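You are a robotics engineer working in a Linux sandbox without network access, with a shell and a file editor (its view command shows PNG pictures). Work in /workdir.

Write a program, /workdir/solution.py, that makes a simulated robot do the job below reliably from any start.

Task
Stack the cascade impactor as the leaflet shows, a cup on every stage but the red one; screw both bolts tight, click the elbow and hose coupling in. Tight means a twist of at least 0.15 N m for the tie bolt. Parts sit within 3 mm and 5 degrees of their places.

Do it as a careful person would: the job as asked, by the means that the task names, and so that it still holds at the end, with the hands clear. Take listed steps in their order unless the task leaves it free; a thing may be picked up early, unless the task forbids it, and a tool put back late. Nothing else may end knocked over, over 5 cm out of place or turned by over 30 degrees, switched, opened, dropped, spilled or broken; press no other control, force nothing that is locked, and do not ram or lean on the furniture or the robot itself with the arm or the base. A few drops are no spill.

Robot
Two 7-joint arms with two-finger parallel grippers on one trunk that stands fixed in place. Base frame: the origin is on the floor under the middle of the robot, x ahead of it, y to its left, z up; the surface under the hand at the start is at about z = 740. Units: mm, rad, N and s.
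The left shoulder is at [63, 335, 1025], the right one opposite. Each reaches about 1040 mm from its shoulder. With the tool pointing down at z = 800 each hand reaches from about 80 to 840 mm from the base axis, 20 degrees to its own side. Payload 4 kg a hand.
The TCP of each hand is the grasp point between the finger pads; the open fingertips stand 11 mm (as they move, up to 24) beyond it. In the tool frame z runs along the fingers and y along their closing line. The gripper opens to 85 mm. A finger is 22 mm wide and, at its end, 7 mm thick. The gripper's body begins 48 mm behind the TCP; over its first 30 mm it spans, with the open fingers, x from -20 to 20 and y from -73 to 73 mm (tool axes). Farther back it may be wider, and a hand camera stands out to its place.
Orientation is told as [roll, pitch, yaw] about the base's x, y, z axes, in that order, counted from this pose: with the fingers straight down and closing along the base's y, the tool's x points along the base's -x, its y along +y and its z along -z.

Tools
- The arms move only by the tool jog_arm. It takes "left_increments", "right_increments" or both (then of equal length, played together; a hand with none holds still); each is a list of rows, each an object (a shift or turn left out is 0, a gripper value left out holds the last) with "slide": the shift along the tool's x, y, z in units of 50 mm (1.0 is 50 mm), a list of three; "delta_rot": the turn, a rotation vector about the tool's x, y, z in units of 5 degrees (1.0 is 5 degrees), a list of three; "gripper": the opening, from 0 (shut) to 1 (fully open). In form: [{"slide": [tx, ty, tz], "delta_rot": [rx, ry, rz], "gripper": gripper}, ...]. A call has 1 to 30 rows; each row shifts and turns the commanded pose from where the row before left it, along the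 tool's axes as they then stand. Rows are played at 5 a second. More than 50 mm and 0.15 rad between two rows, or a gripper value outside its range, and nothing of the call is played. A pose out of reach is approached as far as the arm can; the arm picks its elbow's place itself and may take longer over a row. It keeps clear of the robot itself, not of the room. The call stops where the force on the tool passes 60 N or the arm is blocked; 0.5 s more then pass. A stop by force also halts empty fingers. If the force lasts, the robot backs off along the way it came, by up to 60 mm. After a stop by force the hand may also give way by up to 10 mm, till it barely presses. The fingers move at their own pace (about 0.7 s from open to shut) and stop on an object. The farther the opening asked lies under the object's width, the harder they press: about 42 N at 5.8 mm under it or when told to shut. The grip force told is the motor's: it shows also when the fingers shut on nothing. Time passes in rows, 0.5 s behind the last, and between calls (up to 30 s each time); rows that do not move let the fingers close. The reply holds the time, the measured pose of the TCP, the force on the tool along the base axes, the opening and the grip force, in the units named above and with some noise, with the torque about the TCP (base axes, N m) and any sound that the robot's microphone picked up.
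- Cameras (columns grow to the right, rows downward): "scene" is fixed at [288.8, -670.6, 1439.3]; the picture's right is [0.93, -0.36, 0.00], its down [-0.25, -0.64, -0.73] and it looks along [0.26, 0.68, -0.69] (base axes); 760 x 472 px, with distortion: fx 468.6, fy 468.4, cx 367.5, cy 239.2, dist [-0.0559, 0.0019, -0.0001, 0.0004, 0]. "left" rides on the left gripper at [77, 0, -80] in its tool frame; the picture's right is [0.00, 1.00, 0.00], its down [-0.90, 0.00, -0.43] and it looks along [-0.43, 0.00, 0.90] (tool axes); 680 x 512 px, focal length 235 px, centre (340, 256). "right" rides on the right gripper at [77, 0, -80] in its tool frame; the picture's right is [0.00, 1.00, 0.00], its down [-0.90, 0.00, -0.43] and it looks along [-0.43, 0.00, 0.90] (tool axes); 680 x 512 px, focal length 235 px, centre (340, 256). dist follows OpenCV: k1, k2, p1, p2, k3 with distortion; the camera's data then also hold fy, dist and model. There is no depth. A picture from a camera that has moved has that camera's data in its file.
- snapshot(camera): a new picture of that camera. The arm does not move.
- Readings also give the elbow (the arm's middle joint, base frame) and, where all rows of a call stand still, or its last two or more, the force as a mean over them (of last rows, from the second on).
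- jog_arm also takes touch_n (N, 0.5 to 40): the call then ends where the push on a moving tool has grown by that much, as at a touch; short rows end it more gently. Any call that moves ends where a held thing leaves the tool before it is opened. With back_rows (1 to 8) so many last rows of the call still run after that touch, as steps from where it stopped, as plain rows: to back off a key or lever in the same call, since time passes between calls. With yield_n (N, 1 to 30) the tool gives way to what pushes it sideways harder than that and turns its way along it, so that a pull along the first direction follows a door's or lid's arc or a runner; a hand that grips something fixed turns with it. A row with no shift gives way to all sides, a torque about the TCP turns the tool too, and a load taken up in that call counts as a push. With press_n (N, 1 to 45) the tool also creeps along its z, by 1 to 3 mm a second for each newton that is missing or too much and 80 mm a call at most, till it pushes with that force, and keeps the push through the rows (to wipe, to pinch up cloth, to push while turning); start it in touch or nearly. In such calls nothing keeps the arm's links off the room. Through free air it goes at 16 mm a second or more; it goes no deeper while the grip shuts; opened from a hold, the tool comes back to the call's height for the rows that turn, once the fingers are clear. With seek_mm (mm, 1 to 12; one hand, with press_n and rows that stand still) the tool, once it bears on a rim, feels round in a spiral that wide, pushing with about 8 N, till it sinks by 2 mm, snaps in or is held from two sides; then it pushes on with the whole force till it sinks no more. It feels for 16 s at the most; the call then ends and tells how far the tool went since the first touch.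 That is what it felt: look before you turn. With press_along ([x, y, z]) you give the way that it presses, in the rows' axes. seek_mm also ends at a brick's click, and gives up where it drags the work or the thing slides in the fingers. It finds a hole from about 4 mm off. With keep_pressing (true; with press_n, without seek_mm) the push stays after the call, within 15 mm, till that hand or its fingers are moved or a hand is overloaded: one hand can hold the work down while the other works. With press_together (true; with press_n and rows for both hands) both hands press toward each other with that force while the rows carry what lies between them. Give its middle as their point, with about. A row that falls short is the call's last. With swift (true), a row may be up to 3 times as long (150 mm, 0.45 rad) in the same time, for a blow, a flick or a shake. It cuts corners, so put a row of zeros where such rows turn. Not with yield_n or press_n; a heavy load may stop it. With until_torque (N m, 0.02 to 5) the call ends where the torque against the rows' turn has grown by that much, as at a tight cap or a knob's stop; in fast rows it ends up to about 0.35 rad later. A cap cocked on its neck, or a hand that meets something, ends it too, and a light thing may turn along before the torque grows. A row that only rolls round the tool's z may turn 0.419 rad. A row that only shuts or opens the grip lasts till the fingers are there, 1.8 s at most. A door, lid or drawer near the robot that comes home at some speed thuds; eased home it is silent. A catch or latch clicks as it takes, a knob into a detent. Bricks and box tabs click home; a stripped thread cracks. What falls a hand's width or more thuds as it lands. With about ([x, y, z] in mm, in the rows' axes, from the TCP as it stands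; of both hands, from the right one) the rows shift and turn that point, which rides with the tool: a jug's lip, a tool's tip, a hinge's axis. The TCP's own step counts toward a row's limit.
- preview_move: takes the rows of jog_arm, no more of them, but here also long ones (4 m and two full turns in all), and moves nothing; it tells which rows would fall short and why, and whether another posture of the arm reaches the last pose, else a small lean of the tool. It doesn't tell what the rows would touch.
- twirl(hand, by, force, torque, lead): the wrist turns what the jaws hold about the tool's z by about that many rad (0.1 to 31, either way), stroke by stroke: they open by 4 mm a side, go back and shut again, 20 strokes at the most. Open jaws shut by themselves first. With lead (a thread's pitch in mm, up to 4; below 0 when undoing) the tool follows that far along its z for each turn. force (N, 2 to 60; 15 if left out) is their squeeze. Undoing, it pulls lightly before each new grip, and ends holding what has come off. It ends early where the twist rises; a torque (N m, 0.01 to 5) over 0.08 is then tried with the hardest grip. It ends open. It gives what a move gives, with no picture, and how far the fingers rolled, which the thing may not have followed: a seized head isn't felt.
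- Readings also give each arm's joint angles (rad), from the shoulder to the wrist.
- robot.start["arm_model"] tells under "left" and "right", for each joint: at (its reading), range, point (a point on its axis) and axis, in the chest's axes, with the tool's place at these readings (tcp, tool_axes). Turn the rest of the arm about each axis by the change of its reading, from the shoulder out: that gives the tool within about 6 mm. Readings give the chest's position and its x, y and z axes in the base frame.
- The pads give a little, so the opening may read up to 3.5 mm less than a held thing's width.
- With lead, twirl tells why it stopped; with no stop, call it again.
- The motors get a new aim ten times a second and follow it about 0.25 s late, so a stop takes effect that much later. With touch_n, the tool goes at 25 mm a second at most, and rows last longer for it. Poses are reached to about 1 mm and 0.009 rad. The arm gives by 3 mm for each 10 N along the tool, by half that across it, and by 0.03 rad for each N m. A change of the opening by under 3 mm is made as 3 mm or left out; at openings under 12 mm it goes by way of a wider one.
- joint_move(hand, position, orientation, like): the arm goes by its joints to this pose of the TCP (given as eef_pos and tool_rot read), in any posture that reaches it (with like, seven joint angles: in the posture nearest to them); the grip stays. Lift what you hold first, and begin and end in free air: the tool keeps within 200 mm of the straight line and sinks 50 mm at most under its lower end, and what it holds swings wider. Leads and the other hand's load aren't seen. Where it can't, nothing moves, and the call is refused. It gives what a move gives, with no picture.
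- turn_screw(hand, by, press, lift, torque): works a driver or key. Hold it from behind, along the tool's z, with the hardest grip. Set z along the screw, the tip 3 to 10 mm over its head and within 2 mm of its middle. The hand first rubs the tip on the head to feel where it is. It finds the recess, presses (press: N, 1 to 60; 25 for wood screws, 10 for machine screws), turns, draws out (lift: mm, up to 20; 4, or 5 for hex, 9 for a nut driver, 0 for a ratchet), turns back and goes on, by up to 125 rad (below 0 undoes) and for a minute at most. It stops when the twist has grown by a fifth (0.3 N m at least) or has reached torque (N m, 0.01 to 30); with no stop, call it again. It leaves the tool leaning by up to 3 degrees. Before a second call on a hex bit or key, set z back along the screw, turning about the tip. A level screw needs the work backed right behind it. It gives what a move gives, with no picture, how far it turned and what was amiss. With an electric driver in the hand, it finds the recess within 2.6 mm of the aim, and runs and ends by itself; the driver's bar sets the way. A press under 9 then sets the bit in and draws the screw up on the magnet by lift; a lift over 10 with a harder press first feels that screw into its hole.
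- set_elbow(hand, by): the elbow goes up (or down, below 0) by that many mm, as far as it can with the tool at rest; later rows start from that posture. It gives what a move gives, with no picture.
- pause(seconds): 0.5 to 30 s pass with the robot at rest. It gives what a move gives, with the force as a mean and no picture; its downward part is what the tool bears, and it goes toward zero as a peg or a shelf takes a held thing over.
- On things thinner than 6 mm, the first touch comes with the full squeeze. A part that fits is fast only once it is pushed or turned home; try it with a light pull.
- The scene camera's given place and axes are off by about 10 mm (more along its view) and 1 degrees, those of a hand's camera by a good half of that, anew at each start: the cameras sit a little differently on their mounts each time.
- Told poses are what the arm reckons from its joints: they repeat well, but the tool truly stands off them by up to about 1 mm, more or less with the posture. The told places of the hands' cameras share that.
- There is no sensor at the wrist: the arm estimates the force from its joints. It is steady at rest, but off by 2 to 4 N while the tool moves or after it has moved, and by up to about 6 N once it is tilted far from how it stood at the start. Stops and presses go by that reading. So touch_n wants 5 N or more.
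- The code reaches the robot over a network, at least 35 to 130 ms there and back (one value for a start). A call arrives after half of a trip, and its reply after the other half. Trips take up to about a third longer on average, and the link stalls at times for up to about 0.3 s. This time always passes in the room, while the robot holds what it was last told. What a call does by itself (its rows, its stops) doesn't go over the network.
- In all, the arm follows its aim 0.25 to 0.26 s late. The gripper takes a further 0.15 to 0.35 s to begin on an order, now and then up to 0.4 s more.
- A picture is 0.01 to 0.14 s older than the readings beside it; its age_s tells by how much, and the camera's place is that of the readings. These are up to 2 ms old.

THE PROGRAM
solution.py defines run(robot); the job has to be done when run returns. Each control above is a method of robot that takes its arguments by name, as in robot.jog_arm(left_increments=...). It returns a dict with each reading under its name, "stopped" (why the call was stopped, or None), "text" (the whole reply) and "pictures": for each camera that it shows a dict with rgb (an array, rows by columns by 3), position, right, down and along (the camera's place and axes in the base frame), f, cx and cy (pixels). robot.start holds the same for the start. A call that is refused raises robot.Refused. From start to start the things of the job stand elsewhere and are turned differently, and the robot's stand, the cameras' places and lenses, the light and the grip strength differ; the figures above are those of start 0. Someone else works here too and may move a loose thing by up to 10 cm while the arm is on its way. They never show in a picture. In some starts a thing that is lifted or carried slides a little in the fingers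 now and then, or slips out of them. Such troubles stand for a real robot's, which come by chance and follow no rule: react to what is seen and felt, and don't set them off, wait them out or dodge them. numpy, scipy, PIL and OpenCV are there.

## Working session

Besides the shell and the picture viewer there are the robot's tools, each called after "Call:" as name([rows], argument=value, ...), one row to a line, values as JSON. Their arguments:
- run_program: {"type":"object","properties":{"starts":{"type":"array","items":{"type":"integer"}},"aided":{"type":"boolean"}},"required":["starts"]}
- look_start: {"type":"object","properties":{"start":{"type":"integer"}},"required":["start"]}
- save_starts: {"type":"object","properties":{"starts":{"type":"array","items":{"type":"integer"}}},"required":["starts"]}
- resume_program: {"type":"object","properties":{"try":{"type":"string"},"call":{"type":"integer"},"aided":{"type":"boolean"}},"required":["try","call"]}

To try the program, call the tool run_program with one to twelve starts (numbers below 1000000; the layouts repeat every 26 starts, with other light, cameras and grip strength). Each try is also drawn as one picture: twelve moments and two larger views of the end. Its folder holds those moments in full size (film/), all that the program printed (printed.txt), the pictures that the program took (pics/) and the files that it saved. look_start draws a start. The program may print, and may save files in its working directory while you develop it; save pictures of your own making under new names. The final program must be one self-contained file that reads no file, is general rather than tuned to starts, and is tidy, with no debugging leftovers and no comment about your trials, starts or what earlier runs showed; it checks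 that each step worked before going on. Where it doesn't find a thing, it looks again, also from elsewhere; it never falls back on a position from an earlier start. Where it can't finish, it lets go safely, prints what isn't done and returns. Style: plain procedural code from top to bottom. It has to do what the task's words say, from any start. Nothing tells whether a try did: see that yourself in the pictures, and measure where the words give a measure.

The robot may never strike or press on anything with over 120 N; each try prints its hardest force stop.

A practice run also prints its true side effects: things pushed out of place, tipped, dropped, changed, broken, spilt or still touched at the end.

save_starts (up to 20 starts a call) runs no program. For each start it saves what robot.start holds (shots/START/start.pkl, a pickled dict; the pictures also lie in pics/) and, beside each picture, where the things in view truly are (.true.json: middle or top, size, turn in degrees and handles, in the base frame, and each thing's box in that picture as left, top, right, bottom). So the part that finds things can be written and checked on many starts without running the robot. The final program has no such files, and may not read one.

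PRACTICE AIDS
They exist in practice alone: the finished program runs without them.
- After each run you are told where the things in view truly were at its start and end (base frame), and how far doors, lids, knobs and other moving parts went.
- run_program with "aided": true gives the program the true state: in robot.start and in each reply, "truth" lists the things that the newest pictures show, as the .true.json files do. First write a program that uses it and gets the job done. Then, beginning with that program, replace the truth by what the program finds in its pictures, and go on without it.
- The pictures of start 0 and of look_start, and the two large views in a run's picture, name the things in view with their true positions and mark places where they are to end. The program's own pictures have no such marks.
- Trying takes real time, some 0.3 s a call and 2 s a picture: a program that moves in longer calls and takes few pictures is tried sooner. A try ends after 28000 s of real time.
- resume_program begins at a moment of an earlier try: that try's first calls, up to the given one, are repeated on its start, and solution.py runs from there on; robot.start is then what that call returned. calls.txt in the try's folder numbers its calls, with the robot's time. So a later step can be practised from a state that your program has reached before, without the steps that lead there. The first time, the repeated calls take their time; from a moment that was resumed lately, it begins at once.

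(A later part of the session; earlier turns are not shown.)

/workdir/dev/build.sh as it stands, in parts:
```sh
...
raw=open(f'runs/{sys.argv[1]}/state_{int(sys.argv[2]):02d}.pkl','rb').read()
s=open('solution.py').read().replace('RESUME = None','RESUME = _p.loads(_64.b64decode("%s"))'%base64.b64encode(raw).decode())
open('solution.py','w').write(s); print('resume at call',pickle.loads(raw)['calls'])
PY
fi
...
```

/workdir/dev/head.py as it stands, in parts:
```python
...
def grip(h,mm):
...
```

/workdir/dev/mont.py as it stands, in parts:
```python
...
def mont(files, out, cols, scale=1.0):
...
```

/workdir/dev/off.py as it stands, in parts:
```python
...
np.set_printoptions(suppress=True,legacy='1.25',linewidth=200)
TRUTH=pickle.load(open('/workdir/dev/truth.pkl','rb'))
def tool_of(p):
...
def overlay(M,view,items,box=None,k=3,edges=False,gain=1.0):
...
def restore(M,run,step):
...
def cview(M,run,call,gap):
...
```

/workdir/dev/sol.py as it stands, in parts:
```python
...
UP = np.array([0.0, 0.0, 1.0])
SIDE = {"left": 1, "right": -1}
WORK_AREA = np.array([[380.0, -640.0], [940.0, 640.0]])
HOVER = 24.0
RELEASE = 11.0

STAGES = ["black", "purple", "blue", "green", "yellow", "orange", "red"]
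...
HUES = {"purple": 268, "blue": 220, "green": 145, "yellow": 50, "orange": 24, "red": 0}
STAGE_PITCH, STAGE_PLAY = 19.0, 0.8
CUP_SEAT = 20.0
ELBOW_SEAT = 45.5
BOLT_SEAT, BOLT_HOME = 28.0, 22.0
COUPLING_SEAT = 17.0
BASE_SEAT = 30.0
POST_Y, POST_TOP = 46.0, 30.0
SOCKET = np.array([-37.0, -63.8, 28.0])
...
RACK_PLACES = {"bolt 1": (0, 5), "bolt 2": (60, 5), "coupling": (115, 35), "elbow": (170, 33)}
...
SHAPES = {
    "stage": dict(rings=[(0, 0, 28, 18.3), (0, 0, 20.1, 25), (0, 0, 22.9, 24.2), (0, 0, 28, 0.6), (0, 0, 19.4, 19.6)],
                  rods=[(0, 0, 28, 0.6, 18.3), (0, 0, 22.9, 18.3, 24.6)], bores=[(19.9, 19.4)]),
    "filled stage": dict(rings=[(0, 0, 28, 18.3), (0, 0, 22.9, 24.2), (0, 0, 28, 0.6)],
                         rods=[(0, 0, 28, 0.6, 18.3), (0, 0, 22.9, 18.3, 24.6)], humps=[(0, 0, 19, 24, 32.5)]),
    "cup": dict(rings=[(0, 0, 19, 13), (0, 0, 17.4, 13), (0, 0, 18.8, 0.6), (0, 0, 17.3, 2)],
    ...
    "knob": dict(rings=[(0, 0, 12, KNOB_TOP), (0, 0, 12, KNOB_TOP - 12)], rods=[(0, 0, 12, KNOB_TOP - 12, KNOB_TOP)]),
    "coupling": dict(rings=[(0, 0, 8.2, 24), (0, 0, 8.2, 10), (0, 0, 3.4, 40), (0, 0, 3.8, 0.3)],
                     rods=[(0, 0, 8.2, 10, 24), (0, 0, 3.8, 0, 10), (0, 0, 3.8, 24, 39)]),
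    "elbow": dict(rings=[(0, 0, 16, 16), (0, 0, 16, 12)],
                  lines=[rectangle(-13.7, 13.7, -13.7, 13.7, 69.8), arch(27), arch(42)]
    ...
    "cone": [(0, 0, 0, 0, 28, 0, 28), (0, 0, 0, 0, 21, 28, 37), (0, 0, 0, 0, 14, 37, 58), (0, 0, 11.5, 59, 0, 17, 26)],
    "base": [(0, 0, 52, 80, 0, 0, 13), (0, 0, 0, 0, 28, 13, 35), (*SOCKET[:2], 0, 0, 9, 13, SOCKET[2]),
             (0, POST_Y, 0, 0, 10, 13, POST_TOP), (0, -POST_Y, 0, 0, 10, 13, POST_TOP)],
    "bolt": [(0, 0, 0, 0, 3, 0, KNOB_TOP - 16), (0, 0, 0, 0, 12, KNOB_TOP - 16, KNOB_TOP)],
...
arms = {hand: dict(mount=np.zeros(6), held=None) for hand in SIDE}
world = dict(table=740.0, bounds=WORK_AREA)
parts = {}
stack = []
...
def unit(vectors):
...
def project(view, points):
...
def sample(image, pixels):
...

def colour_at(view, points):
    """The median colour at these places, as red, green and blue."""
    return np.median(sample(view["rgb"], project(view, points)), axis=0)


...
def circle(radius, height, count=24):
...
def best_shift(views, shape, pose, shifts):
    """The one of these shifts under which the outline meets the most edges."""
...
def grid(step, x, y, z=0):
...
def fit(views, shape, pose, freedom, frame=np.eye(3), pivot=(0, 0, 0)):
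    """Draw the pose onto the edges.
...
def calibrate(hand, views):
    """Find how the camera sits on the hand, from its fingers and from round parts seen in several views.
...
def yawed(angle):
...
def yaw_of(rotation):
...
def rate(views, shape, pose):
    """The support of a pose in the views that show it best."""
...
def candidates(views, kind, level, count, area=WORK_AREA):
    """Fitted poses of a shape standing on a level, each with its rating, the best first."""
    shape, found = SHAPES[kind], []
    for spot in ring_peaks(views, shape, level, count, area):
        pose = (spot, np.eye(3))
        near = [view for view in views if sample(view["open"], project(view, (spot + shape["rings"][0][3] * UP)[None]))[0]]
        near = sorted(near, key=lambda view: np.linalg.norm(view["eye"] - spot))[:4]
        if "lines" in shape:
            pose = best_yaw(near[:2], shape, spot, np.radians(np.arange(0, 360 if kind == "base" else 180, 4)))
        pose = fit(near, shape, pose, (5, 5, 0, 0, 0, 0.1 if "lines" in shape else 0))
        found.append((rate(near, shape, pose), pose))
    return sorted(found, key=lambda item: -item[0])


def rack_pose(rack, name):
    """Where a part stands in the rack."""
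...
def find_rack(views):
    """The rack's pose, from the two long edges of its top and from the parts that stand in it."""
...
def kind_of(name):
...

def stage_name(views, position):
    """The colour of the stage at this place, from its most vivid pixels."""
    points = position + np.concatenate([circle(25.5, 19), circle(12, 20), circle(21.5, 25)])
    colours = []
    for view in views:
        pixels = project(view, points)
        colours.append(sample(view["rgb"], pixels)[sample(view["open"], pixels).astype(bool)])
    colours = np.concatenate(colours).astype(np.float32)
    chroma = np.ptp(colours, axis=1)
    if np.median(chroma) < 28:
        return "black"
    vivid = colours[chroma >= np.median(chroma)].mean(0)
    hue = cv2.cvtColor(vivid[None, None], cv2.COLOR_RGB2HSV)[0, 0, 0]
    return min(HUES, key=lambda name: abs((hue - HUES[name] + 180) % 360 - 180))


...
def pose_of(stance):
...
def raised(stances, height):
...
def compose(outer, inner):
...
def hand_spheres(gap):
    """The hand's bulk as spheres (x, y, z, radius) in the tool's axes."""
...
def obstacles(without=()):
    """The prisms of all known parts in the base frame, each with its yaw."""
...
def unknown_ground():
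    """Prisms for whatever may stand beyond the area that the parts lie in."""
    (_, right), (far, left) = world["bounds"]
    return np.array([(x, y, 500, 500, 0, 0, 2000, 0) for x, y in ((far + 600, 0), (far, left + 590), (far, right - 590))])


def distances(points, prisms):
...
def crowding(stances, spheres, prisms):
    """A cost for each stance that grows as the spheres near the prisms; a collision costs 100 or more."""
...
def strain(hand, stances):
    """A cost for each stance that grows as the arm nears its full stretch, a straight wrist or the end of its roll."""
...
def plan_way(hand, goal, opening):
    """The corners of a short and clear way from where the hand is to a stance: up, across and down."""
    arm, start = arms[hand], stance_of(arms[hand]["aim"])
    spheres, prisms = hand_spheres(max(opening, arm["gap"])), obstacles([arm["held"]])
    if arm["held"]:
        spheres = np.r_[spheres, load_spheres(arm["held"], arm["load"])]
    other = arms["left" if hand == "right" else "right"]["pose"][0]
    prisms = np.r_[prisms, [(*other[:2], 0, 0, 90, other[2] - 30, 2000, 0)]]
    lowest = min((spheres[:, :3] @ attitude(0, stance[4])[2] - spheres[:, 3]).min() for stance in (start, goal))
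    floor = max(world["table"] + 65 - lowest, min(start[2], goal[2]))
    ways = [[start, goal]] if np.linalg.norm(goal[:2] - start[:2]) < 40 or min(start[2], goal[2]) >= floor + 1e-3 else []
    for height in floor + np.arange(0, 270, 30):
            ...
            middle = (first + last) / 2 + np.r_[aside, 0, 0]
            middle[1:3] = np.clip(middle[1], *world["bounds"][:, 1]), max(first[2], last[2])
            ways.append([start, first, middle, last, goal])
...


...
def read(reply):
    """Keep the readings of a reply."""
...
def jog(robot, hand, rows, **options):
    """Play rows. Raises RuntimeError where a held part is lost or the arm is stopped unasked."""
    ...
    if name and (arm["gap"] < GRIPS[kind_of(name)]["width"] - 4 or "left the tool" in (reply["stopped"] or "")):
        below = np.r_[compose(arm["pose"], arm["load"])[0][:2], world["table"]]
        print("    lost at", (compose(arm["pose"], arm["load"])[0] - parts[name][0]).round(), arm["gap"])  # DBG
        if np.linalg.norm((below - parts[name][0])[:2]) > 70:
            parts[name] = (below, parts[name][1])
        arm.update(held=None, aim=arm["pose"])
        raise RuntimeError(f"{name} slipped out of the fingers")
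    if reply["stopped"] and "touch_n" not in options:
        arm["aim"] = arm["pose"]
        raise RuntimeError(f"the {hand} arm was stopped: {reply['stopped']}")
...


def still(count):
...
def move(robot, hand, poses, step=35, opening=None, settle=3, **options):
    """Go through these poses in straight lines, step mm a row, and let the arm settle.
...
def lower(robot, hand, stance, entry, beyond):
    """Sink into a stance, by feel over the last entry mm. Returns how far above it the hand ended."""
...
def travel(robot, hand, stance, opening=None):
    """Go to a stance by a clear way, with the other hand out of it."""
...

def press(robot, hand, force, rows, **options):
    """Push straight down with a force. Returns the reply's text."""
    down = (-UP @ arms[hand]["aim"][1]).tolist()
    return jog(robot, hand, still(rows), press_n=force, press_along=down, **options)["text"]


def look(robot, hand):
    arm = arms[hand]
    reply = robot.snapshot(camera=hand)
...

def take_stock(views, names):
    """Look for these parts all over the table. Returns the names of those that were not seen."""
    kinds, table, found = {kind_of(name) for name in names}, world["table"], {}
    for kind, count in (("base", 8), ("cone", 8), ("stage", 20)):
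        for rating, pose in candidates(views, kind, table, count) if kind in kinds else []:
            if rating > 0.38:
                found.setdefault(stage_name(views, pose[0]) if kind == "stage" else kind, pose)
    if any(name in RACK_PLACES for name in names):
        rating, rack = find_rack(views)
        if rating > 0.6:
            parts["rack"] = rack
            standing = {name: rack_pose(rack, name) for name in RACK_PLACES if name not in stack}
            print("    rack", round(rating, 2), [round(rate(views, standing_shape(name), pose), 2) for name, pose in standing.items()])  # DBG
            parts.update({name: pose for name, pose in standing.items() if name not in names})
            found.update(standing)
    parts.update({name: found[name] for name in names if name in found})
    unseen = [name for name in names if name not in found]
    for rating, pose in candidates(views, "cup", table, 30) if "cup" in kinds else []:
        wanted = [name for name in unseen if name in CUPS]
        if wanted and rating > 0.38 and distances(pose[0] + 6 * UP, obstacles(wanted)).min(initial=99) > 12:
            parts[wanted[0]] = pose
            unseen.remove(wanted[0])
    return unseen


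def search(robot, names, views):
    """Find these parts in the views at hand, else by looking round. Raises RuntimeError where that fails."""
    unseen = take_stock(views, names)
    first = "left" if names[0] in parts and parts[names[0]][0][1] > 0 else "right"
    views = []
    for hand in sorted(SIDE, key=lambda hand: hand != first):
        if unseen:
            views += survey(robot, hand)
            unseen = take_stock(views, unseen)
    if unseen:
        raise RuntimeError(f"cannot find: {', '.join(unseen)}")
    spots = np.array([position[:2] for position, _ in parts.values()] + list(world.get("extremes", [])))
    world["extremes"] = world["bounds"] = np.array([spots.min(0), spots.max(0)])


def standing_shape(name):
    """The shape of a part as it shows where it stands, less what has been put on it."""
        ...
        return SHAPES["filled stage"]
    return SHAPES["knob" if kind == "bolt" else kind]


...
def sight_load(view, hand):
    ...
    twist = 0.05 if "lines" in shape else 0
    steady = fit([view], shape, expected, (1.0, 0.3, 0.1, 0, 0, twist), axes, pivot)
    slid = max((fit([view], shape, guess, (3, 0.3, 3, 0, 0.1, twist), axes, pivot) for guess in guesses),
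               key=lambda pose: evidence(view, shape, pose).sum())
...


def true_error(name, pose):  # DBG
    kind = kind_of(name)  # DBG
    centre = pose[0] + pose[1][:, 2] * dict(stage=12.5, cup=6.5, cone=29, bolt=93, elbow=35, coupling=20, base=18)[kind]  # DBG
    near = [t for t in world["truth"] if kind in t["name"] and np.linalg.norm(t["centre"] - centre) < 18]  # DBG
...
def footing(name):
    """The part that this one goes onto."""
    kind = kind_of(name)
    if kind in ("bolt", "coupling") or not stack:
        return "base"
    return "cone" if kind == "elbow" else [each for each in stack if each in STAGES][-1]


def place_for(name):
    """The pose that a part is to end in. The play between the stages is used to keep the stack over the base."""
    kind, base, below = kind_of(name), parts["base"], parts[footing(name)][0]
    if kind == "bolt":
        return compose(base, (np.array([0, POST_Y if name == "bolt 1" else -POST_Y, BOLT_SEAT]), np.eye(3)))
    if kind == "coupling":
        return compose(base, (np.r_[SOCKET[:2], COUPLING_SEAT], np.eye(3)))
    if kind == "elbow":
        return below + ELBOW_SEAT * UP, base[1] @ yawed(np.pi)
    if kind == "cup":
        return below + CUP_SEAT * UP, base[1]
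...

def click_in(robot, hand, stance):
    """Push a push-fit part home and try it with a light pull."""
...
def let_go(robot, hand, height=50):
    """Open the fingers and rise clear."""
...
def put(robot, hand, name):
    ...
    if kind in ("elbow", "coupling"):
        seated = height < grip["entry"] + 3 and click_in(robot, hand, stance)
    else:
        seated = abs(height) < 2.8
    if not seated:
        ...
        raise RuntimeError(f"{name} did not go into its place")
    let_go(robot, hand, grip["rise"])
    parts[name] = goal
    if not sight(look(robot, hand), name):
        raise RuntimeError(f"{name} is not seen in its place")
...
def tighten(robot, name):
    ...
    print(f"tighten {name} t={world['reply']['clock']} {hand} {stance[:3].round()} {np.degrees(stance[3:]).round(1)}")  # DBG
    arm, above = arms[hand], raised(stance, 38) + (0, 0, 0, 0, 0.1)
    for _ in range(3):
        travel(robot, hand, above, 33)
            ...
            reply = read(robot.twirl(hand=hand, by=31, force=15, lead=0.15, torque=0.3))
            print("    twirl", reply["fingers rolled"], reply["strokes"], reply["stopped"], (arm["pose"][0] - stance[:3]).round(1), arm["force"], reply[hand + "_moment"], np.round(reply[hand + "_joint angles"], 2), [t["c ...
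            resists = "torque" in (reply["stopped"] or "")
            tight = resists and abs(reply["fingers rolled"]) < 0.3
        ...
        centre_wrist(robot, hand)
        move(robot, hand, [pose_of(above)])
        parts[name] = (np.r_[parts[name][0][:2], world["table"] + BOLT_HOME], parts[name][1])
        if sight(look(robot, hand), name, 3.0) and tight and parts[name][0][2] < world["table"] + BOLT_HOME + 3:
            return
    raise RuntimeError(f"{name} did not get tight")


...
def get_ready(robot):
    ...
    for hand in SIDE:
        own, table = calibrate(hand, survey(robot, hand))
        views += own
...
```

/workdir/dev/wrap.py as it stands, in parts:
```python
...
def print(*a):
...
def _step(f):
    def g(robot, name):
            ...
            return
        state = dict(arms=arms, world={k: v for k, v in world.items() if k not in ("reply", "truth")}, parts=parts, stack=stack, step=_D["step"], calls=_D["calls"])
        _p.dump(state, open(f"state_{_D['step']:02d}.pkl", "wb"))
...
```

```bash
cd /workdir && cat > dev/ed.py <<'EOF'
def sub(f, a, b):
    f='/workdir/dev/'+f+'.py'; s=open(f).read(); assert s.count(a)==1,(f,a[:80],s.count(a)); open(f,'w').write(s.replace(a,b))
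def fn(f, name, new):
    "replace a whole top-level function"
    import re
    f='/workdir/dev/'+f+'.py'; s=open(f).read()
    m=re.search(r'^def '+name+r'\(.*?(?=\n\n\n|\n  # DBG\n|\n?\Z)',s,re.S|re.M); assert m,name
    open(f,'w').write(s[:m.start()]+new.strip('\n')+s[m.end():] if new else s[:m.start()]+s[m.end()+3:])
EOF
cd dev && python - <<'EOF'
from ed import *
sub('p1','STAGE_PITCH, STAGE_PLAY = 19.0, 0.8\n','STAGE_PITCH = 19.0\n')
sub('p1','''    "coupling": dict(rings=[(0, 0, 8.2, 24), (0, 0, 8.2, 10), (0, 0, 3.4, 40), (0, 0, 3.8, 0.3)],
                     rods=[(0, 0, 8.2, 10, 24), (0, 0, 3.8, 0, 10), (0, 0, 3.8, 24, 39)]),
''','''    "coupling": dict(rings=[(0, 0, 8.7, 24.4), (0, 0, 3.7, 39.4), (0, 0, 8.7, 10), (0, 0, 3.8, 0.3)],
                     rods=[(0, 0, 8.7, 10, 24.4), (0, 0, 4.5, 24.4, 37.4), (0, 0, 3.8, 0, 10)]),
    "sunk coupling": dict(rings=[(0, 0, 8.7, 24.4), (0, 0, 3.7, 39.4), (0, 0, 8.7, 10)],
                          rods=[(0, 0, 8.7, 10, 24.4), (0, 0, 4.5, 24.4, 37.4)]),
    "socket": dict(rings=[(0, 0, 9, 0), (0, 0, 4.3, 0), (0, 0, 9, -15)], rods=[(0, 0, 9, -15, 0)]),
''')
sub('p1','''    "base": [(0, 0, 52, 80, 0, 0, 13), (0, 0, 0, 0, 28, 13, 35), (*SOCKET[:2], 0, 0, 9, 13, SOCKET[2]),
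''','''    "socket": [(0, 0, 0, 0, 9, -15, 0)],
    "base": [(0, 0, 52, 80, 0, 0, 13), (0, 0, 0, 0, 28, 13, 35),
''')
sub('p1','COUPLING_SEAT = 17.0\n','COUPLING_SEAT = -11.0\n')
sub('p1','BOLT_SEAT, BOLT_HOME = 28.0, 22.0\n','BOLT_SEAT, BOLT_HOME, THREAD_PITCH = 28.0, 22.0, 1.0\n')
sub('p1','''    return sorted(found, key=lambda item: -item[0])


def rack_pose''','''    found.sort(key=lambda item: -item[0])
    return [(rating, pose) for rank, (rating, pose) in enumerate(found)
            if all(np.linalg.norm(pose[0] - better[0]) > 30 for _, better in found[:rank])]


def rack_pose''')
fn('p1','stage_name','''
def colour_misfit(views, position, name):
    """How unlike the named stage the most vivid pixels at this place are, in degrees of hue. Glare is left out."""
    points = position + np.concatenate([circle(28, 12), circle(25.5, 19), circle(21.5, 25), circle(12, 20)])
    colours = []
    for view in views:
        pixels = project(view, points)
        colours.append(sample(view["rgb"], pixels)[sample(view["open"], pixels).astype(bool)])
    colours = np.concatenate(colours).astype(np.float32)
    colours = colours[colours.max(1) <= max(245, np.percentile(colours.max(1), 25))]
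    chroma = np.ptp(colours, axis=1)
    vividness = np.median(chroma)
    if name == "black":
        return max(vividness - 18, 0) * 1.5
    hue = cv2.cvtColor(colours[chroma >= vividness].mean(0)[None, None], cv2.COLOR_RGB2HSV)[0, 0, 0]
    return abs((hue - HUES[name] + 180) % 360 - 180) + max(40 - vividness, 0) * 1.5
''')
sub('p1','''def colour_at(view, points):
    """The median colour at these places, as red, green and blue."""
    return np.median(sample(view["rgb"], project(view, points)), axis=0)
''','''def slanting(view):
    """Whether the camera looks so flatly that it cannot well tell farther from lower."""
    return view["axes"][2, 2] > -0.8
''')
sub('p2','''        below = np.r_[compose(arm["pose"], arm["load"])[0][:2], world["table"]]
''','')
sub('p2','''        if np.linalg.norm((below - parts[name][0])[:2]) > 70:
            parts[name] = (below, parts[name][1])
''','')
sub('p2','''if reply["stopped"] and "touch_n" not in options:
        arm["aim"]''','''if reply["stopped"] and not options:
        arm["aim"]''')
fn('p2','press','''
def press(robot, hand, force, rows, **options):
    """Push straight down with a force. Returns whether something was heard to snap in."""
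    down = (-UP @ arms[hand]["aim"][1]).tolist()
    reply = jog(robot, hand, still(rows), press_n=force, press_along=down, **options)
    arms[hand]["aim"] = arms[hand]["pose"]
    return "heard: snap" in reply["text"]
''')
sub('p1','''WORK_AREA = np.array([[380.0, -640.0], [940.0, 640.0]])
''','''WORK_AREA = np.array([[380.0, -640.0], [940.0, 640.0]])
LOOKOUTS = [(480, 300), (630, 300), (630, 90), (480, 90)]
OTHER_LOOKOUTS = [(560, 400), (690, 200), (560, 10), (430, 200)]
''')
fn('p3','survey','''
def survey(robot, hand, lookouts):
    """Pictures of this hand's half of the table, with the fingers now wide and now narrow."""
    views = []
    for (x, y), opening in zip(lookouts, (85, 36, 85, 36)):
        stances = np.array([(x, y * SIDE[hand], world["table"] + z, 0, 0.26) for z in range(245, 370, 20)])
        costs = stances[:, 2] / 50 + strain(hand, stances) + crowding(stances, hand_spheres(85), obstacles())
        travel(robot, hand, stances[costs.argmin()], opening)
        views.append(look(robot, hand))
    return views
''')
fn('p3','take_stock','''
def take_stock(views, names):
    """Look for these parts all over the table. Returns the names of those that were not seen."""
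    unseen = list(names)
    if any(name in RACK_PLACES for name in names):
        rating, rack = find_rack(views)
        standing = {name: rack_pose(rack, name) for name in RACK_PLACES if name in names and rating > 0.6}
        print("    rack", round(rating, 2), [round(rate(views, standing_shape(name), pose), 2) for name, pose in standing.items()])  # DBG
        for name, pose in standing.items():
            if rate(views, standing_shape(name), pose) > 0.2:
                parts.update({"rack": rack, name: pose})
                unseen.remove(name)
    for kind, count in (("base", 8), ("cone", 8), ("stage", 20), ("cup", 30)):
        wanted, known = [name for name in unseen if kind_of(name) == kind], obstacles(unseen)
        found = [(rating, pose) for rating, pose in (candidates(views, kind, world["table"], count) if wanted else [])
                 if rating > 0.36 and distances(pose[0] + 6 * UP, known).min(initial=99) > 12]
        misfits = np.array([[colour_misfit(views, pose[0], name) if kind == "stage" else 0 for _, pose in found]
                            for name in wanted]).reshape(len(wanted), len(found))
        for row, column in zip(*linear_sum_assignment(misfits - [60 * rating for rating, _ in found])):
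            print("    stock", wanted[row], found[column][1][0].round(), round(found[column][0], 2), round(misfits[row, column]), len(found))  # DBG
            if misfits[row, column] < 24:
                parts[wanted[row]] = found[column][1]
                unseen.remove(wanted[row])
    if "base" in names and "base" not in unseen:
        parts["socket"] = compose(parts["base"], (SOCKET, np.eye(3)))
    return unseen
''')
fn('p3','search','''
def search(robot, names, views):
    """Find these parts in the views at hand, else by looking round. Raises RuntimeError where that fails."""
    unseen = take_stock(views, names)
    first = "left" if names[0] in parts and parts[names[0]][0][1] > 0 else "right"
    for lookouts in (OTHER_LOOKOUTS, LOOKOUTS):
        views = []
        for hand in sorted(SIDE, key=lambda hand: hand != first):
            if unseen:
                views += survey(robot, hand, lookouts)
                unseen = take_stock(views, unseen)
    if unseen:
        raise RuntimeError(f"cannot find: {', '.join(unseen)}")
    spots = np.array([position[:2] for position, _ in parts.values()] + list(world.get("bounds", [])))
    world["bounds"] = np.array([spots.min(0), spots.max(0)])
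''')
sub('p1','world = dict(table=740.0, bounds=WORK_AREA)','world = dict(table=740.0)')
sub('p2','(_, right), (far, left) = world["bounds"]','(_, right), (far, left) = world.get("bounds", WORK_AREA)')
sub('p2','*world["bounds"][:, 1])','*world.get("bounds", WORK_AREA)[:, 1])')
sub('p3','calibrate(hand, survey(robot, hand))','calibrate(hand, survey(robot, hand, LOOKOUTS))')
sub('p3','''    return SHAPES["knob" if kind == "bolt" else kind]''','''    return SHAPES[dict(bolt="knob", coupling="sunk coupling").get(kind, kind)]''')
fn('p3','sight','''
def sight(view, name, least=0.0):
    """Correct a part's pose, if it is off by least mm, from a view that should show it. False if it is not there."""
    shape, (position, rotation) = standing_shape(name), parts[name]
    turns = np.radians(np.arange(-7.5, 8, 2.5)) if name == "cone" else [0]
    poses = [best_shift([view], shape, (position, yawed(turn) @ rotation), grid(1.5, 6, 6)) for turn in turns]
    poses = [fit([view], shape, pose, (3, 3, 0, 0, 0, 0.05 if "lines" in shape else 0)) for pose in poses]
    rating, pose = max(((rate([view], shape, pose), pose) for pose in poses), key=lambda item: item[0])
    print(f"    sight {name} r={rating:.2f} moved {(pose[0] - parts[name][0]).round(1)} yaw {np.degrees(yaw_of(pose[1] @ parts[name][1].T)):.1f}", true_error(name, pose))  # DBG
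    if rating < (0.2 if name == "base" else 0.3):
        return False
    toward = unit((view["eye"] - position) * (1, 1, 0))
    nearer = (pose[0] - position) @ toward
    if slanting(view) and abs(nearer) < 4:
        pose = (pose[0] - 0.7 * nearer * toward, pose[1])
    if np.linalg.norm(pose[0] - position) >= least:
        parts[name] = pose
    return True
''')
sub('p3','''    steady = fit([view], shape, expected, (1.0, 0.3, 0.1, 0, 0, twist), axes, pivot)
''','''    ahead, down = (0.1, 1.0) if slanting(view) else (1.0, 0.1)
    steady = fit([view], shape, expected, (ahead, 0.3, down, 0, 0, twist), axes, pivot)
''')
sub('p3','coupling=20, base=18)','coupling=20, base=18, socket=0)')
sub('p3','''    if kind in ("bolt", "coupling") or not stack:
        return "base"
''','''    if kind == "coupling":
        return "socket"
    if kind == "bolt" or not stack:
        return "base"
''')
fn('p3','place_for','''
def place_for(name):
    """The pose that a part is to end in."""
    kind, base, below = kind_of(name), parts["base"], parts[footing(name)][0]
    if kind == "bolt":
        return compose(base, (np.array([0, POST_Y if name == "bolt 1" else -POST_Y, BOLT_SEAT]), np.eye(3)))
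    seat = dict(cup=CUP_SEAT, elbow=ELBOW_SEAT, coupling=COUPLING_SEAT).get(kind, STAGE_PITCH if stack else BASE_SEAT)
    return below + seat * UP, base[1] @ yawed(np.pi if kind == "elbow" else 0)
''')
fn('p3','click_in','''
def click_in(robot, hand, stance, height):
    """Push a push-fit part home, from this height above its stance, and try it with a light pull."""
    arm = arms[hand]
    snapped = press(robot, hand, 22, 15, seek_mm=4) if height > 5 else press(robot, hand, 24, 15)
    print("    press", (arm["pose"][0] - stance[:3]).round(1), arm["force"])  # DBG
    if not snapped and arm["pose"][0][2] < stance[2] + 5:
        snapped = press(robot, hand, 34, 15)
        print("    press more", (arm["pose"][0] - stance[:3]).round(1), arm["force"])  # DBG
    press(robot, hand, 1, 12)
    seated, pull = arm["pose"][0][2], 1.5 * UP @ arm["aim"][1] / 50
    jog(robot, hand, [dict(slide=pull.tolist())] * 3 + still(3))
    fast = arm["pose"][0][2] < seated + 2
    print("    pull", round(arm["pose"][0][2] - seated, 1), arm["force"])  # DBG
    jog(robot, hand, [dict(slide=(-pull).tolist())] * 3 + still(2))
    return snapped and fast


def in_countersink(robot, hand, stance, goal, height):
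    """Whether a bolt's tip is in its post. Where it stands high, it is compared with the post's rim."""
    if height > 1.3:
        rim = lower(robot, hand, stance + np.r_[8 * unit((goal[0] - parts["base"][0])[:2]), 0, 0, 0], height + 2, 4)
        return lower(robot, hand, stance, height + 2, 4) < rim - 1.2
    return height > -2


def centre_stack(robot, hand, stance, goal):
    """Use the play between the stages to bring the top one over the middle of the base. Returns its new pose."""
    inward = np.r_[np.clip((parts["base"][0] - goal[0])[:2], -2.5, 2.5), 0]
    if np.abs(inward).max() < 0.6:
        return goal
    position, rotation = pose_of(stance)
    move(robot, hand, [(position + 2 * UP, rotation), (position + 2 * UP + inward, rotation), (position + inward, rotation)],
         step=3, settle=2)
    return goal[0] + inward, goal[1]
''')
sub('p3','''        seated = height < grip["entry"] + 3 and click_in(robot, hand, stance)
    else:
''','''        seated = height < grip["entry"] + 3 and click_in(robot, hand, stance, height)
    elif kind == "bolt":
        seated = in_countersink(robot, hand, stance, goal, height)
    else:
''')
sub('p3','''    let_go(robot, hand, grip["rise"])
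    parts[name] = goal
''','''    if kind in ("stage", "cone"):
        goal = centre_stack(robot, hand, stance, goal)
    let_go(robot, hand, grip["rise"])
    parts[name] = goal
''')
sub('p3','''    arm, above = arms[hand], raised(stance, 38) + (0, 0, 0, 0, 0.1)
''','''    arm, above, rolled = arms[hand], raised(stance, 38) + (0, 0, 0, 0, 0.1), 0
''')
sub('p3','''            resists = "torque"''','''            rolled += reply["fingers rolled"]
            resists = "torque"''')
sub('p3',''', [t["centre"] for t in robot.snapshot(camera="scene").get("truth", []) if "bolt" in t["name"]])''',')')
sub('p3','''        move(robot, hand, [pose_of(above)])
        parts[name] = (np.r_[parts[name][0][:2], world["table"] + BOLT_HOME], parts[name][1])
        if sight(look(robot, hand), name, 3.0) and tight and parts[name][0][2] < world["table"] + BOLT_HOME + 3:
            return
''','''        move(robot, hand, [pose_of(above)])
        height = max(BOLT_SEAT - THREAD_PITCH * rolled / (2 * np.pi), BOLT_HOME)
        parts[name] = (np.r_[parts[name][0][:2], world["table"] + height], parts[name][1])
        if tight and height < BOLT_HOME + 1.5:
            return
''')
sub('wrap','RESUME = None\n','RESUME = None\nONLY = None\n')
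sub('wrap','''        state = dict(''','''        if ONLY and name not in ONLY:
            if f is _install:
                parts[f"{kind_of(name)} ghost {name}"] = parts[name]
                parts[name] = place_for(name); stack.append(name)
            return
        state = dict(''')
EOF
cd ..; dev/build.sh; cat > dev/t5.py <<'EOF'
from off import *
import sol as M
for s in sys.argv[1:]:
    run=f'019_start{s}'; restore(M,run,1); old=dict(M.parts); M.parts.clear(); del M.world['bounds']
    calls=[int(m) for m in re.findall(r'\[(\d+)\] pic',open(f'/workdir/runs/{run}/log.txt').read())][:8]
    V=[cview(M,run,c,g) for c,g in zip(calls,(85.2,36)*4)]; L=[]
    M.print=lambda *a:L.append(a)
    un=M.take_stock(V,["base", "cone", *M.STAGES, *M.RACK_PLACES, *M.CUPS])
    print(s,un,max(np.linalg.norm(M.parts[n][0]-old[n][0]) for n in old if 'cup' not in n).round(1),L[0][1:],' '.join(f"{a[1][:3]}:{a[3]},{a[4]}" for a in L[1:]),[a[5] for a in L[1:]][::4])
EOF
cd dev; (python t5.py 1 2 3 4 > /tmp/a.txt 2>&1 & python t5.py 12 13 19 22 > /tmp/b.txt 2>&1; wait); cat /tmp/a.txt /tmp/b.txt
```

```text
1332 solution.py
1 [] 0.0 (1.16, [0.46, 0.47, 0.6, 0.43]) bas:0.61,0 con:0.57,0 bla:0.51,0 pur:0.65,2 blu:0.65,4 gre:0.66,4 yel:0.69,2 ora:0.58,1 red:0.62,0 cup:0.57,0 cup:0.55,0 cup:0.54,0 cup:0.52,0 cup:0.56,0 cup:0.52,0 [1, 7, 7, 6]
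2 [] 1.7 (0.89, [0.47, 0.45, 0.63, 0.42]) bas:0.63,0 con:0.65,0 bla:0.57,0 pur:0.53,3 blu:0.67,4 gre:0.65,4 yel:0.66,1 ora:0.65,0 red:0.63,0 cup:0.49,0 cup:0.56,0 cup:0.53,0 cup:0.53,0 cup:0.61,0 cup:0.52,0 [1, 7, 7, 6]
3 [] 0.0 (1.01, [0.4, 0.49, 0.64, 0.45]) bas:0.68,0 con:0.6,0 bla:0.54,0 pur:0.63,1 blu:0.64,2 gre:0.65,0 yel:0.63,0 ora:0.58,1 red:0.57,1 cup:0.59,0 cup:0.61,0 cup:0.62,0 cup:0.61,0 cup:0.6,0 cup:0.54,0 [1, 7, 7, 6]
4 [] 0.0 (1.17, [0.47, 0.54, 0.69, 0.42]) bas:0.65,0 con:0.54,0 bla:0.5,0 pur:0.59,0 blu:0.59,2 gre:0.65,1 yel:0.62,3 ora:0.6,1 red:0.56,2 cup:0.57,0 cup:0.5,0 cup:0.57,0 cup:0.54,0 cup:0.54,0 cup:0.58,0 [1, 7, 7, 6]
12 [] 0.0 (1.07, [0.42, 0.39, 0.64, 0.36]) bas:0.61,0 con:0.53,0 bla:0.54,0 pur:0.53,9 blu:0.55,3 gre:0.56,8 yel:0.49,2 ora:0.62,1 red:0.51,1 cup:0.58,0 cup:0.56,0 cup:0.56,0 cup:0.58,0 cup:0.56,0 cup:0.55,0 [1, 7, 7, 6]
13 [] 0.0 (1.15, [0.51, 0.49, 0.68, 0.45]) bas:0.65,0 con:0.67,0 bla:0.53,0 pur:0.62,2 blu:0.61,3 gre:0.62,0 yel:0.62,2 ora:0.69,2 red:0.63,1 cup:0.63,0 cup:0.61,0 cup:0.58,0 cup:0.57,0 cup:0.6,0 cup:0.55,0 [1, 7, 7, 6]
19 [] 0.0 (1.15, [0.44, 0.54, 0.65, 0.52]) bas:0.64,0 con:0.63,0 bla:0.5,0 pur:0.63,4 blu:0.58,3 gre:0.6,0 yel:0.63,2 ora:0.64,2 red:0.56,2 cup:0.57,0 cup:0.56,0 cup:0.52,0 cup:0.53,0 cup:0.56,0 cup:0.55,0 [1, 7, 7, 6]
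22 [] 0.0 (1.01, [0.44, 0.36, 0.55, 0.35]) bas:0.62,0 con:0.62,0 bla:0.56,0 pur:0.65,5 blu:0.64,4 gre:0.65,8 yel:0.65,0 ora:0.62,0 red:0.66,1 cup:0.65,0 cup:0.54,0 cup:0.54,0 cup:0.53,0 cup:0.52,0 cup:0.52,0 [1, 7, 7, 6]
```

```bash
cd /workdir && sed -i 's/^ONLY = None/ONLY = ["elbow-", "coupling"]/' solution.py && cat > dev/t5.py <<'EOF'
from off import *
import sol as M
for s,T in ((2,(715,-263)),(12,(720,-340))):
    run=f'019_start{s}'; restore(M,run,1); old=dict(M.parts)
    calls=[int(m) for m in re.findall(r'\[(\d+)\] pic',open(f'/workdir/runs/{run}/log.txt').read())][:8]
    V=[cview(M,run,c,g) for c,g in zip(calls,(85.2,36)*4)]
    r,rack=M.find_rack(V); print(r,rack[0].round(1),old['rack'][0].round(1),M.rack_pose(rack,'coupling')[0].round(1),T,np.degrees(M.yaw_of(rack[1])))
    if s==2: mont([overlay(M,v,[(M.SHAPES['rack'],rack)]+[(M.SHAPES[M.kind_of(n)],M.rack_pose(rack,n)) for n in M.RACK_PLACES],k=520) for v in V[4:7]],'/workdir/view/a.png',3)
EOF
cd dev; python t5.py
```

```text
0.886966813339363 [ 724.9 -149.1  740. ] [ 724.6 -149.1  740. ] [ 716.3 -263.8  775. ] (715, -263) -94.27809903296055
1.0674111503588994 [ 700.5 -227.2  739.3] [ 700.5 -227.2  739.3] [ 720.  -340.5  774.3] (720, -340) -80.23162645399155
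```

View /workdir/view/a.png

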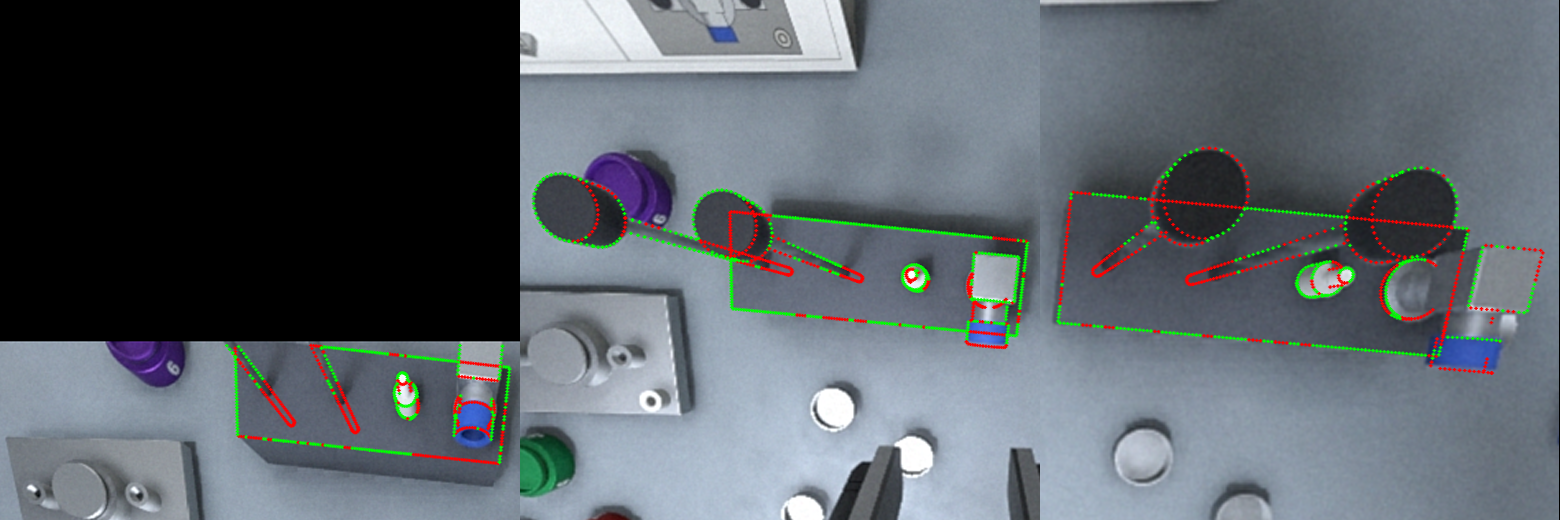

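Call:
run_program(starts=[2,4,12,13], aided=true)

```text
start 2: the program ran to its end; ended at 262 s after 110 calls; force stops 0; side effects: none; picture: runs/020_start2/film.png
truly, at the start (base frame, mm): black filter stage middle [545.0, 184.0, 753.0], turned -151.0 degrees; collection cup middle [605.0, -183.0, 746.0], turned -5.0 degrees; purple jet stage middle [780.0, -26.0, 753.0], turned -39.0 degrees; collection cup middle [465.0, 131.0, 746.0], turned -100.0 degrees; blue jet stage middle [645.0, 306.0, 753.0], turned -109.0 degrees; collection cup middle [470.0, -360.0, 746.0], turned -12.0 degrees; green jet stage middle [547.0, 95.0, 753.0], turned 80.0 degrees; collection cup middle [692.0, -393.0, 746.0], turned -98.0 degrees; yellow jet stage middle [650.0, 396.0, 753.0], turned -65.0 degrees; collection cup middle [503.0, -150.0, 746.0], turned -180.0 degrees; orange jet stage middle [532.0, 404.0, 753.0], turned -108.0 degrees; collection cup middle [562.0, -253.0, 746.0], turned 64.0 degrees; red jet stage middle [468.0, 42.0, 753.0], turned 96.0 degrees; inlet cone middle [775.0, 252.0, 769.0], turned 30.0 degrees; tie bolt middle [724.0, -148.0, 838.0], turned -94.0 degrees; tie bolt middle [719.0, -208.0, 838.0], turned -94.0 degrees
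truly, at the end (base frame, mm): black filter stage middle [545.0, 184.0, 753.0], turned -151.0 degrees; collection cup middle [605.0, -183.0, 746.0], turned -5.0 degrees; purple jet stage middle [780.0, -26.0, 753.0], turned -39.0 degrees; collection cup middle [465.0, 131.0, 746.0], turned -100.0 degrees; blue jet stage middle [645.0, 306.0, 753.0], turned -109.0 degrees; collection cup middle [470.0, -360.0, 746.0], turned -12.0 degrees; green jet stage middle [547.0, 95.0, 753.0], turned 80.0 degrees; collection cup middle [692.0, -393.0, 746.0], turned -98.0 degrees; yellow jet stage middle [650.0, 396.0, 753.0], turned -65.0 degrees; collection cup middle [503.0, -150.0, 746.0], turned -180.0 degrees; orange jet stage middle [532.0, 404.0, 753.0], turned -108.0 degrees; collection cup middle [562.0, -253.0, 746.0], turned 64.0 degrees; red jet stage middle [468.0, 42.0, 753.0], turned 96.0 degrees; inlet cone middle [775.0, 252.0, 769.0], turned 30.0 degrees; tie bolt middle [724.0, -148.0, 838.0], turned -94.0 degrees; tie bolt middle [719.0, -208.0, 838.0], turned -94.0 degrees
coupling is not seen in its place; trying again
coupling did not go into its place; trying again
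coupling does not sit in its place; trying again
coupling did not go into its place; trying again
The impactor is assembled.
clock 261.7 real 392 cpu 34

start 4: the program ran to its end; ended at 135 s after 47 calls; force stops 0; side effects: none; picture: runs/020_start4/film.png
truly, at the start (base frame, mm): black filter stage middle [567.0, 383.0, 753.0], turned -142.0 degrees; collection cup middle [721.0, -479.0, 746.0], turned 73.0 degrees; purple jet stage middle [663.0, 108.0, 753.0], turned -178.0 degrees; collection cup middle [557.0, -68.0, 746.0], turned 36.0 degrees; blue jet stage middle [598.0, 277.0, 753.0], turned -117.0 degrees; collection cup middle [538.0, -174.0, 746.0], turned 127.0 degrees; green jet stage middle [840.0, -184.0, 753.0], turned -75.0 degrees; collection cup middle [819.0, -416.0, 746.0], turned -121.0 degrees; yellow jet stage middle [809.0, 138.0, 753.0], turned -21.0 degrees; collection cup middle [562.0, -464.0, 746.0], turned -148.0 degrees; orange jet stage middle [550.0, 137.0, 753.0], turned -141.0 degrees; collection cup middle [531.0, -241.0, 746.0], turned -99.0 degrees; red jet stage middle [701.0, 215.0, 753.0], turned -91.0 degrees; inlet cone middle [823.0, 305.0, 769.0], turned 132.0 degrees; tie bolt middle [677.0, -237.0, 838.0], turned -75.0 degrees; tie bolt middle [693.0, -295.0, 838.0], turned -75.0 degrees
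truly, at the end (base frame, mm): black filter stage middle [567.0, 383.0, 753.0], turned -142.0 degrees; collection cup middle [721.0, -479.0, 746.0], turned 73.0 degrees; purple jet stage middle [663.0, 108.0, 753.0], turned -178.0 degrees; collection cup middle [557.0, -68.0, 746.0], turned 36.0 degrees; blue jet stage middle [598.0, 277.0, 753.0], turned -117.0 degrees; collection cup middle [538.0, -174.0, 746.0], turned 127.0 degrees; green jet stage middle [840.0, -184.0, 753.0], turned -75.0 degrees; collection cup middle [819.0, -416.0, 746.0], turned -121.0 degrees; yellow jet stage middle [809.0, 138.0, 753.0], turned -21.0 degrees; collection cup middle [562.0, -464.0, 746.0], turned -148.0 degrees; orange jet stage middle [550.0, 137.0, 753.0], turned -141.0 degrees; collection cup middle [531.0, -241.0, 746.0], turned -99.0 degrees; red jet stage middle [701.0, 215.0, 753.0], turned -91.0 degrees; inlet cone middle [823.0, 305.0, 769.0], turned 132.0 degrees; tie bolt middle [677.0, -237.0, 838.0], turned -75.0 degrees; tie bolt middle [693.0, -295.0, 838.0], turned -75.0 degrees
The impactor is assembled.
clock 134.5 real 214 cpu 30

start 12: the program ran to its end; ended at 116 s after 46 calls; force stops 0; side effects: none; picture: runs/020_start12/film.png
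truly, at the start (base frame, mm): black filter stage middle [493.0, 217.0, 753.0], turned -136.0 degrees; collection cup middle [769.0, -62.0, 746.0], turned -109.0 degrees; purple jet stage middle [664.0, 106.0, 753.0], turned -91.0 degrees; collection cup middle [483.0, -196.0, 746.0], turned 86.0 degrees; blue jet stage middle [616.0, 188.0, 753.0], turned 28.0 degrees; collection cup middle [577.0, -238.0, 746.0], turned -62.0 degrees; green jet stage middle [576.0, 79.0, 753.0], turned 43.0 degrees; collection cup middle [490.0, -309.0, 746.0], turned 171.0 degrees; yellow jet stage middle [645.0, 312.0, 753.0], turned 15.0 degrees; collection cup middle [581.0, -314.0, 746.0], turned 129.0 degrees; orange jet stage middle [522.0, -57.0, 753.0], turned -6.0 degrees; collection cup middle [561.0, -445.0, 746.0], turned -62.0 degrees; red jet stage middle [800.0, 213.0, 753.0], turned -89.0 degrees; inlet cone middle [791.0, 66.0, 769.0], turned 82.0 degrees; tie bolt middle [700.0, -227.0, 838.0], turned -80.0 degrees; tie bolt middle [710.0, -286.0, 838.0], turned -80.0 degrees
truly, at the end (base frame, mm): black filter stage middle [493.0, 217.0, 753.0], turned -136.0 degrees; collection cup middle [769.0, -62.0, 746.0], turned -109.0 degrees; purple jet stage middle [664.0, 106.0, 753.0], turned -91.0 degrees; collection cup middle [483.0, -196.0, 746.0], turned 86.0 degrees; blue jet stage middle [616.0, 188.0, 753.0], turned 28.0 degrees; collection cup middle [577.0, -238.0, 746.0], turned -62.0 degrees; green jet stage middle [576.0, 79.0, 753.0], turned 43.0 degrees; collection cup middle [490.0, -309.0, 746.0], turned 171.0 degrees; yellow jet stage middle [645.0, 312.0, 753.0], turned 15.0 degrees; collection cup middle [581.0, -314.0, 746.0], turned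 129.0 degrees; orange jet stage middle [522.0, -57.0, 753.0], turned -6.0 degrees; collection cup middle [561.0, -445.0, 746.0], turned -62.0 degrees; red jet stage middle [800.0, 213.0, 753.0], turned -89.0 degrees; inlet cone middle [791.0, 66.0, 769.0], turned 82.0 degrees; tie bolt middle [700.0, -227.0, 838.0], turned -80.0 degrees; tie bolt middle [710.0, -286.0, 838.0], turned -80.0 degrees
The impactor is assembled.
clock 115.7 real 190 cpu 31

start 13: the program ran to its end; ended at 116 s after 46 calls; force stops 0; side effects: none; picture: runs/020_start13/film.png
truly, at the start (base frame, mm): black filter stage middle [508.0, 378.0, 753.0], turned -29.0 degrees; collection cup middle [512.0, 51.0, 746.0], turned -137.0 degrees; purple jet stage middle [562.0, -64.0, 753.0], turned -166.0 degrees; collection cup middle [531.0, -243.0, 746.0], turned 79.0 degrees; blue jet stage middle [620.0, 427.0, 753.0], turned -141.0 degrees; collection cup middle [469.0, -154.0, 746.0], turned -30.0 degrees; green jet stage middle [569.0, 540.0, 753.0], turned -126.0 degrees; collection cup middle [787.0, 121.0, 746.0], turned 33.0 degrees; yellow jet stage middle [543.0, 195.0, 753.0], turned 169.0 degrees; collection cup middle [545.0, -329.0, 746.0], turned 158.0 degrees; orange jet stage middle [750.0, 354.0, 753.0], turned -172.0 degrees; collection cup middle [804.0, 19.0, 746.0], turned -74.0 degrees; red jet stage middle [471.0, 283.0, 753.0], turned -177.0 degrees; inlet cone middle [657.0, 241.0, 769.0], turned 38.0 degrees; tie bolt middle [695.0, -72.0, 838.0], turned -81.0 degrees; tie bolt middle [705.0, -131.0, 838.0], turned -81.0 degrees
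truly, at the end (base frame, mm): black filter stage middle [508.0, 378.0, 753.0], turned -29.0 degrees; collection cup middle [512.0, 51.0, 746.0], turned -137.0 degrees; purple jet stage middle [562.0, -64.0, 753.0], turned -166.0 degrees; collection cup middle [531.0, -243.0, 746.0], turned 79.0 degrees; blue jet stage middle [620.0, 427.0, 753.0], turned -141.0 degrees; collection cup middle [469.0, -154.0, 746.0], turned -30.0 degrees; green jet stage middle [569.0, 540.0, 753.0], turned -126.0 degrees; collection cup middle [787.0, 121.0, 746.0], turned 33.0 degrees; yellow jet stage middle [543.0, 195.0, 753.0], turned 169.0 degrees; collection cup middle [545.0, -329.0, 746.0], turned 158.0 degrees; orange jet stage middle [750.0, 354.0, 753.0], turned -172.0 degrees; collection cup middle [804.0, 19.0, 746.0], turned -74.0 degrees; red jet stage middle [471.0, 283.0, 753.0], turned -177.0 degrees; inlet cone middle [657.0, 241.0, 769.0], turned 38.0 degrees; tie bolt middle [695.0, -72.0, 838.0], turned -81.0 degrees; tie bolt middle [705.0, -131.0, 838.0], turned -81.0 degrees
The impactor is assembled.
clock 116.4 real 188 cpu 32
```

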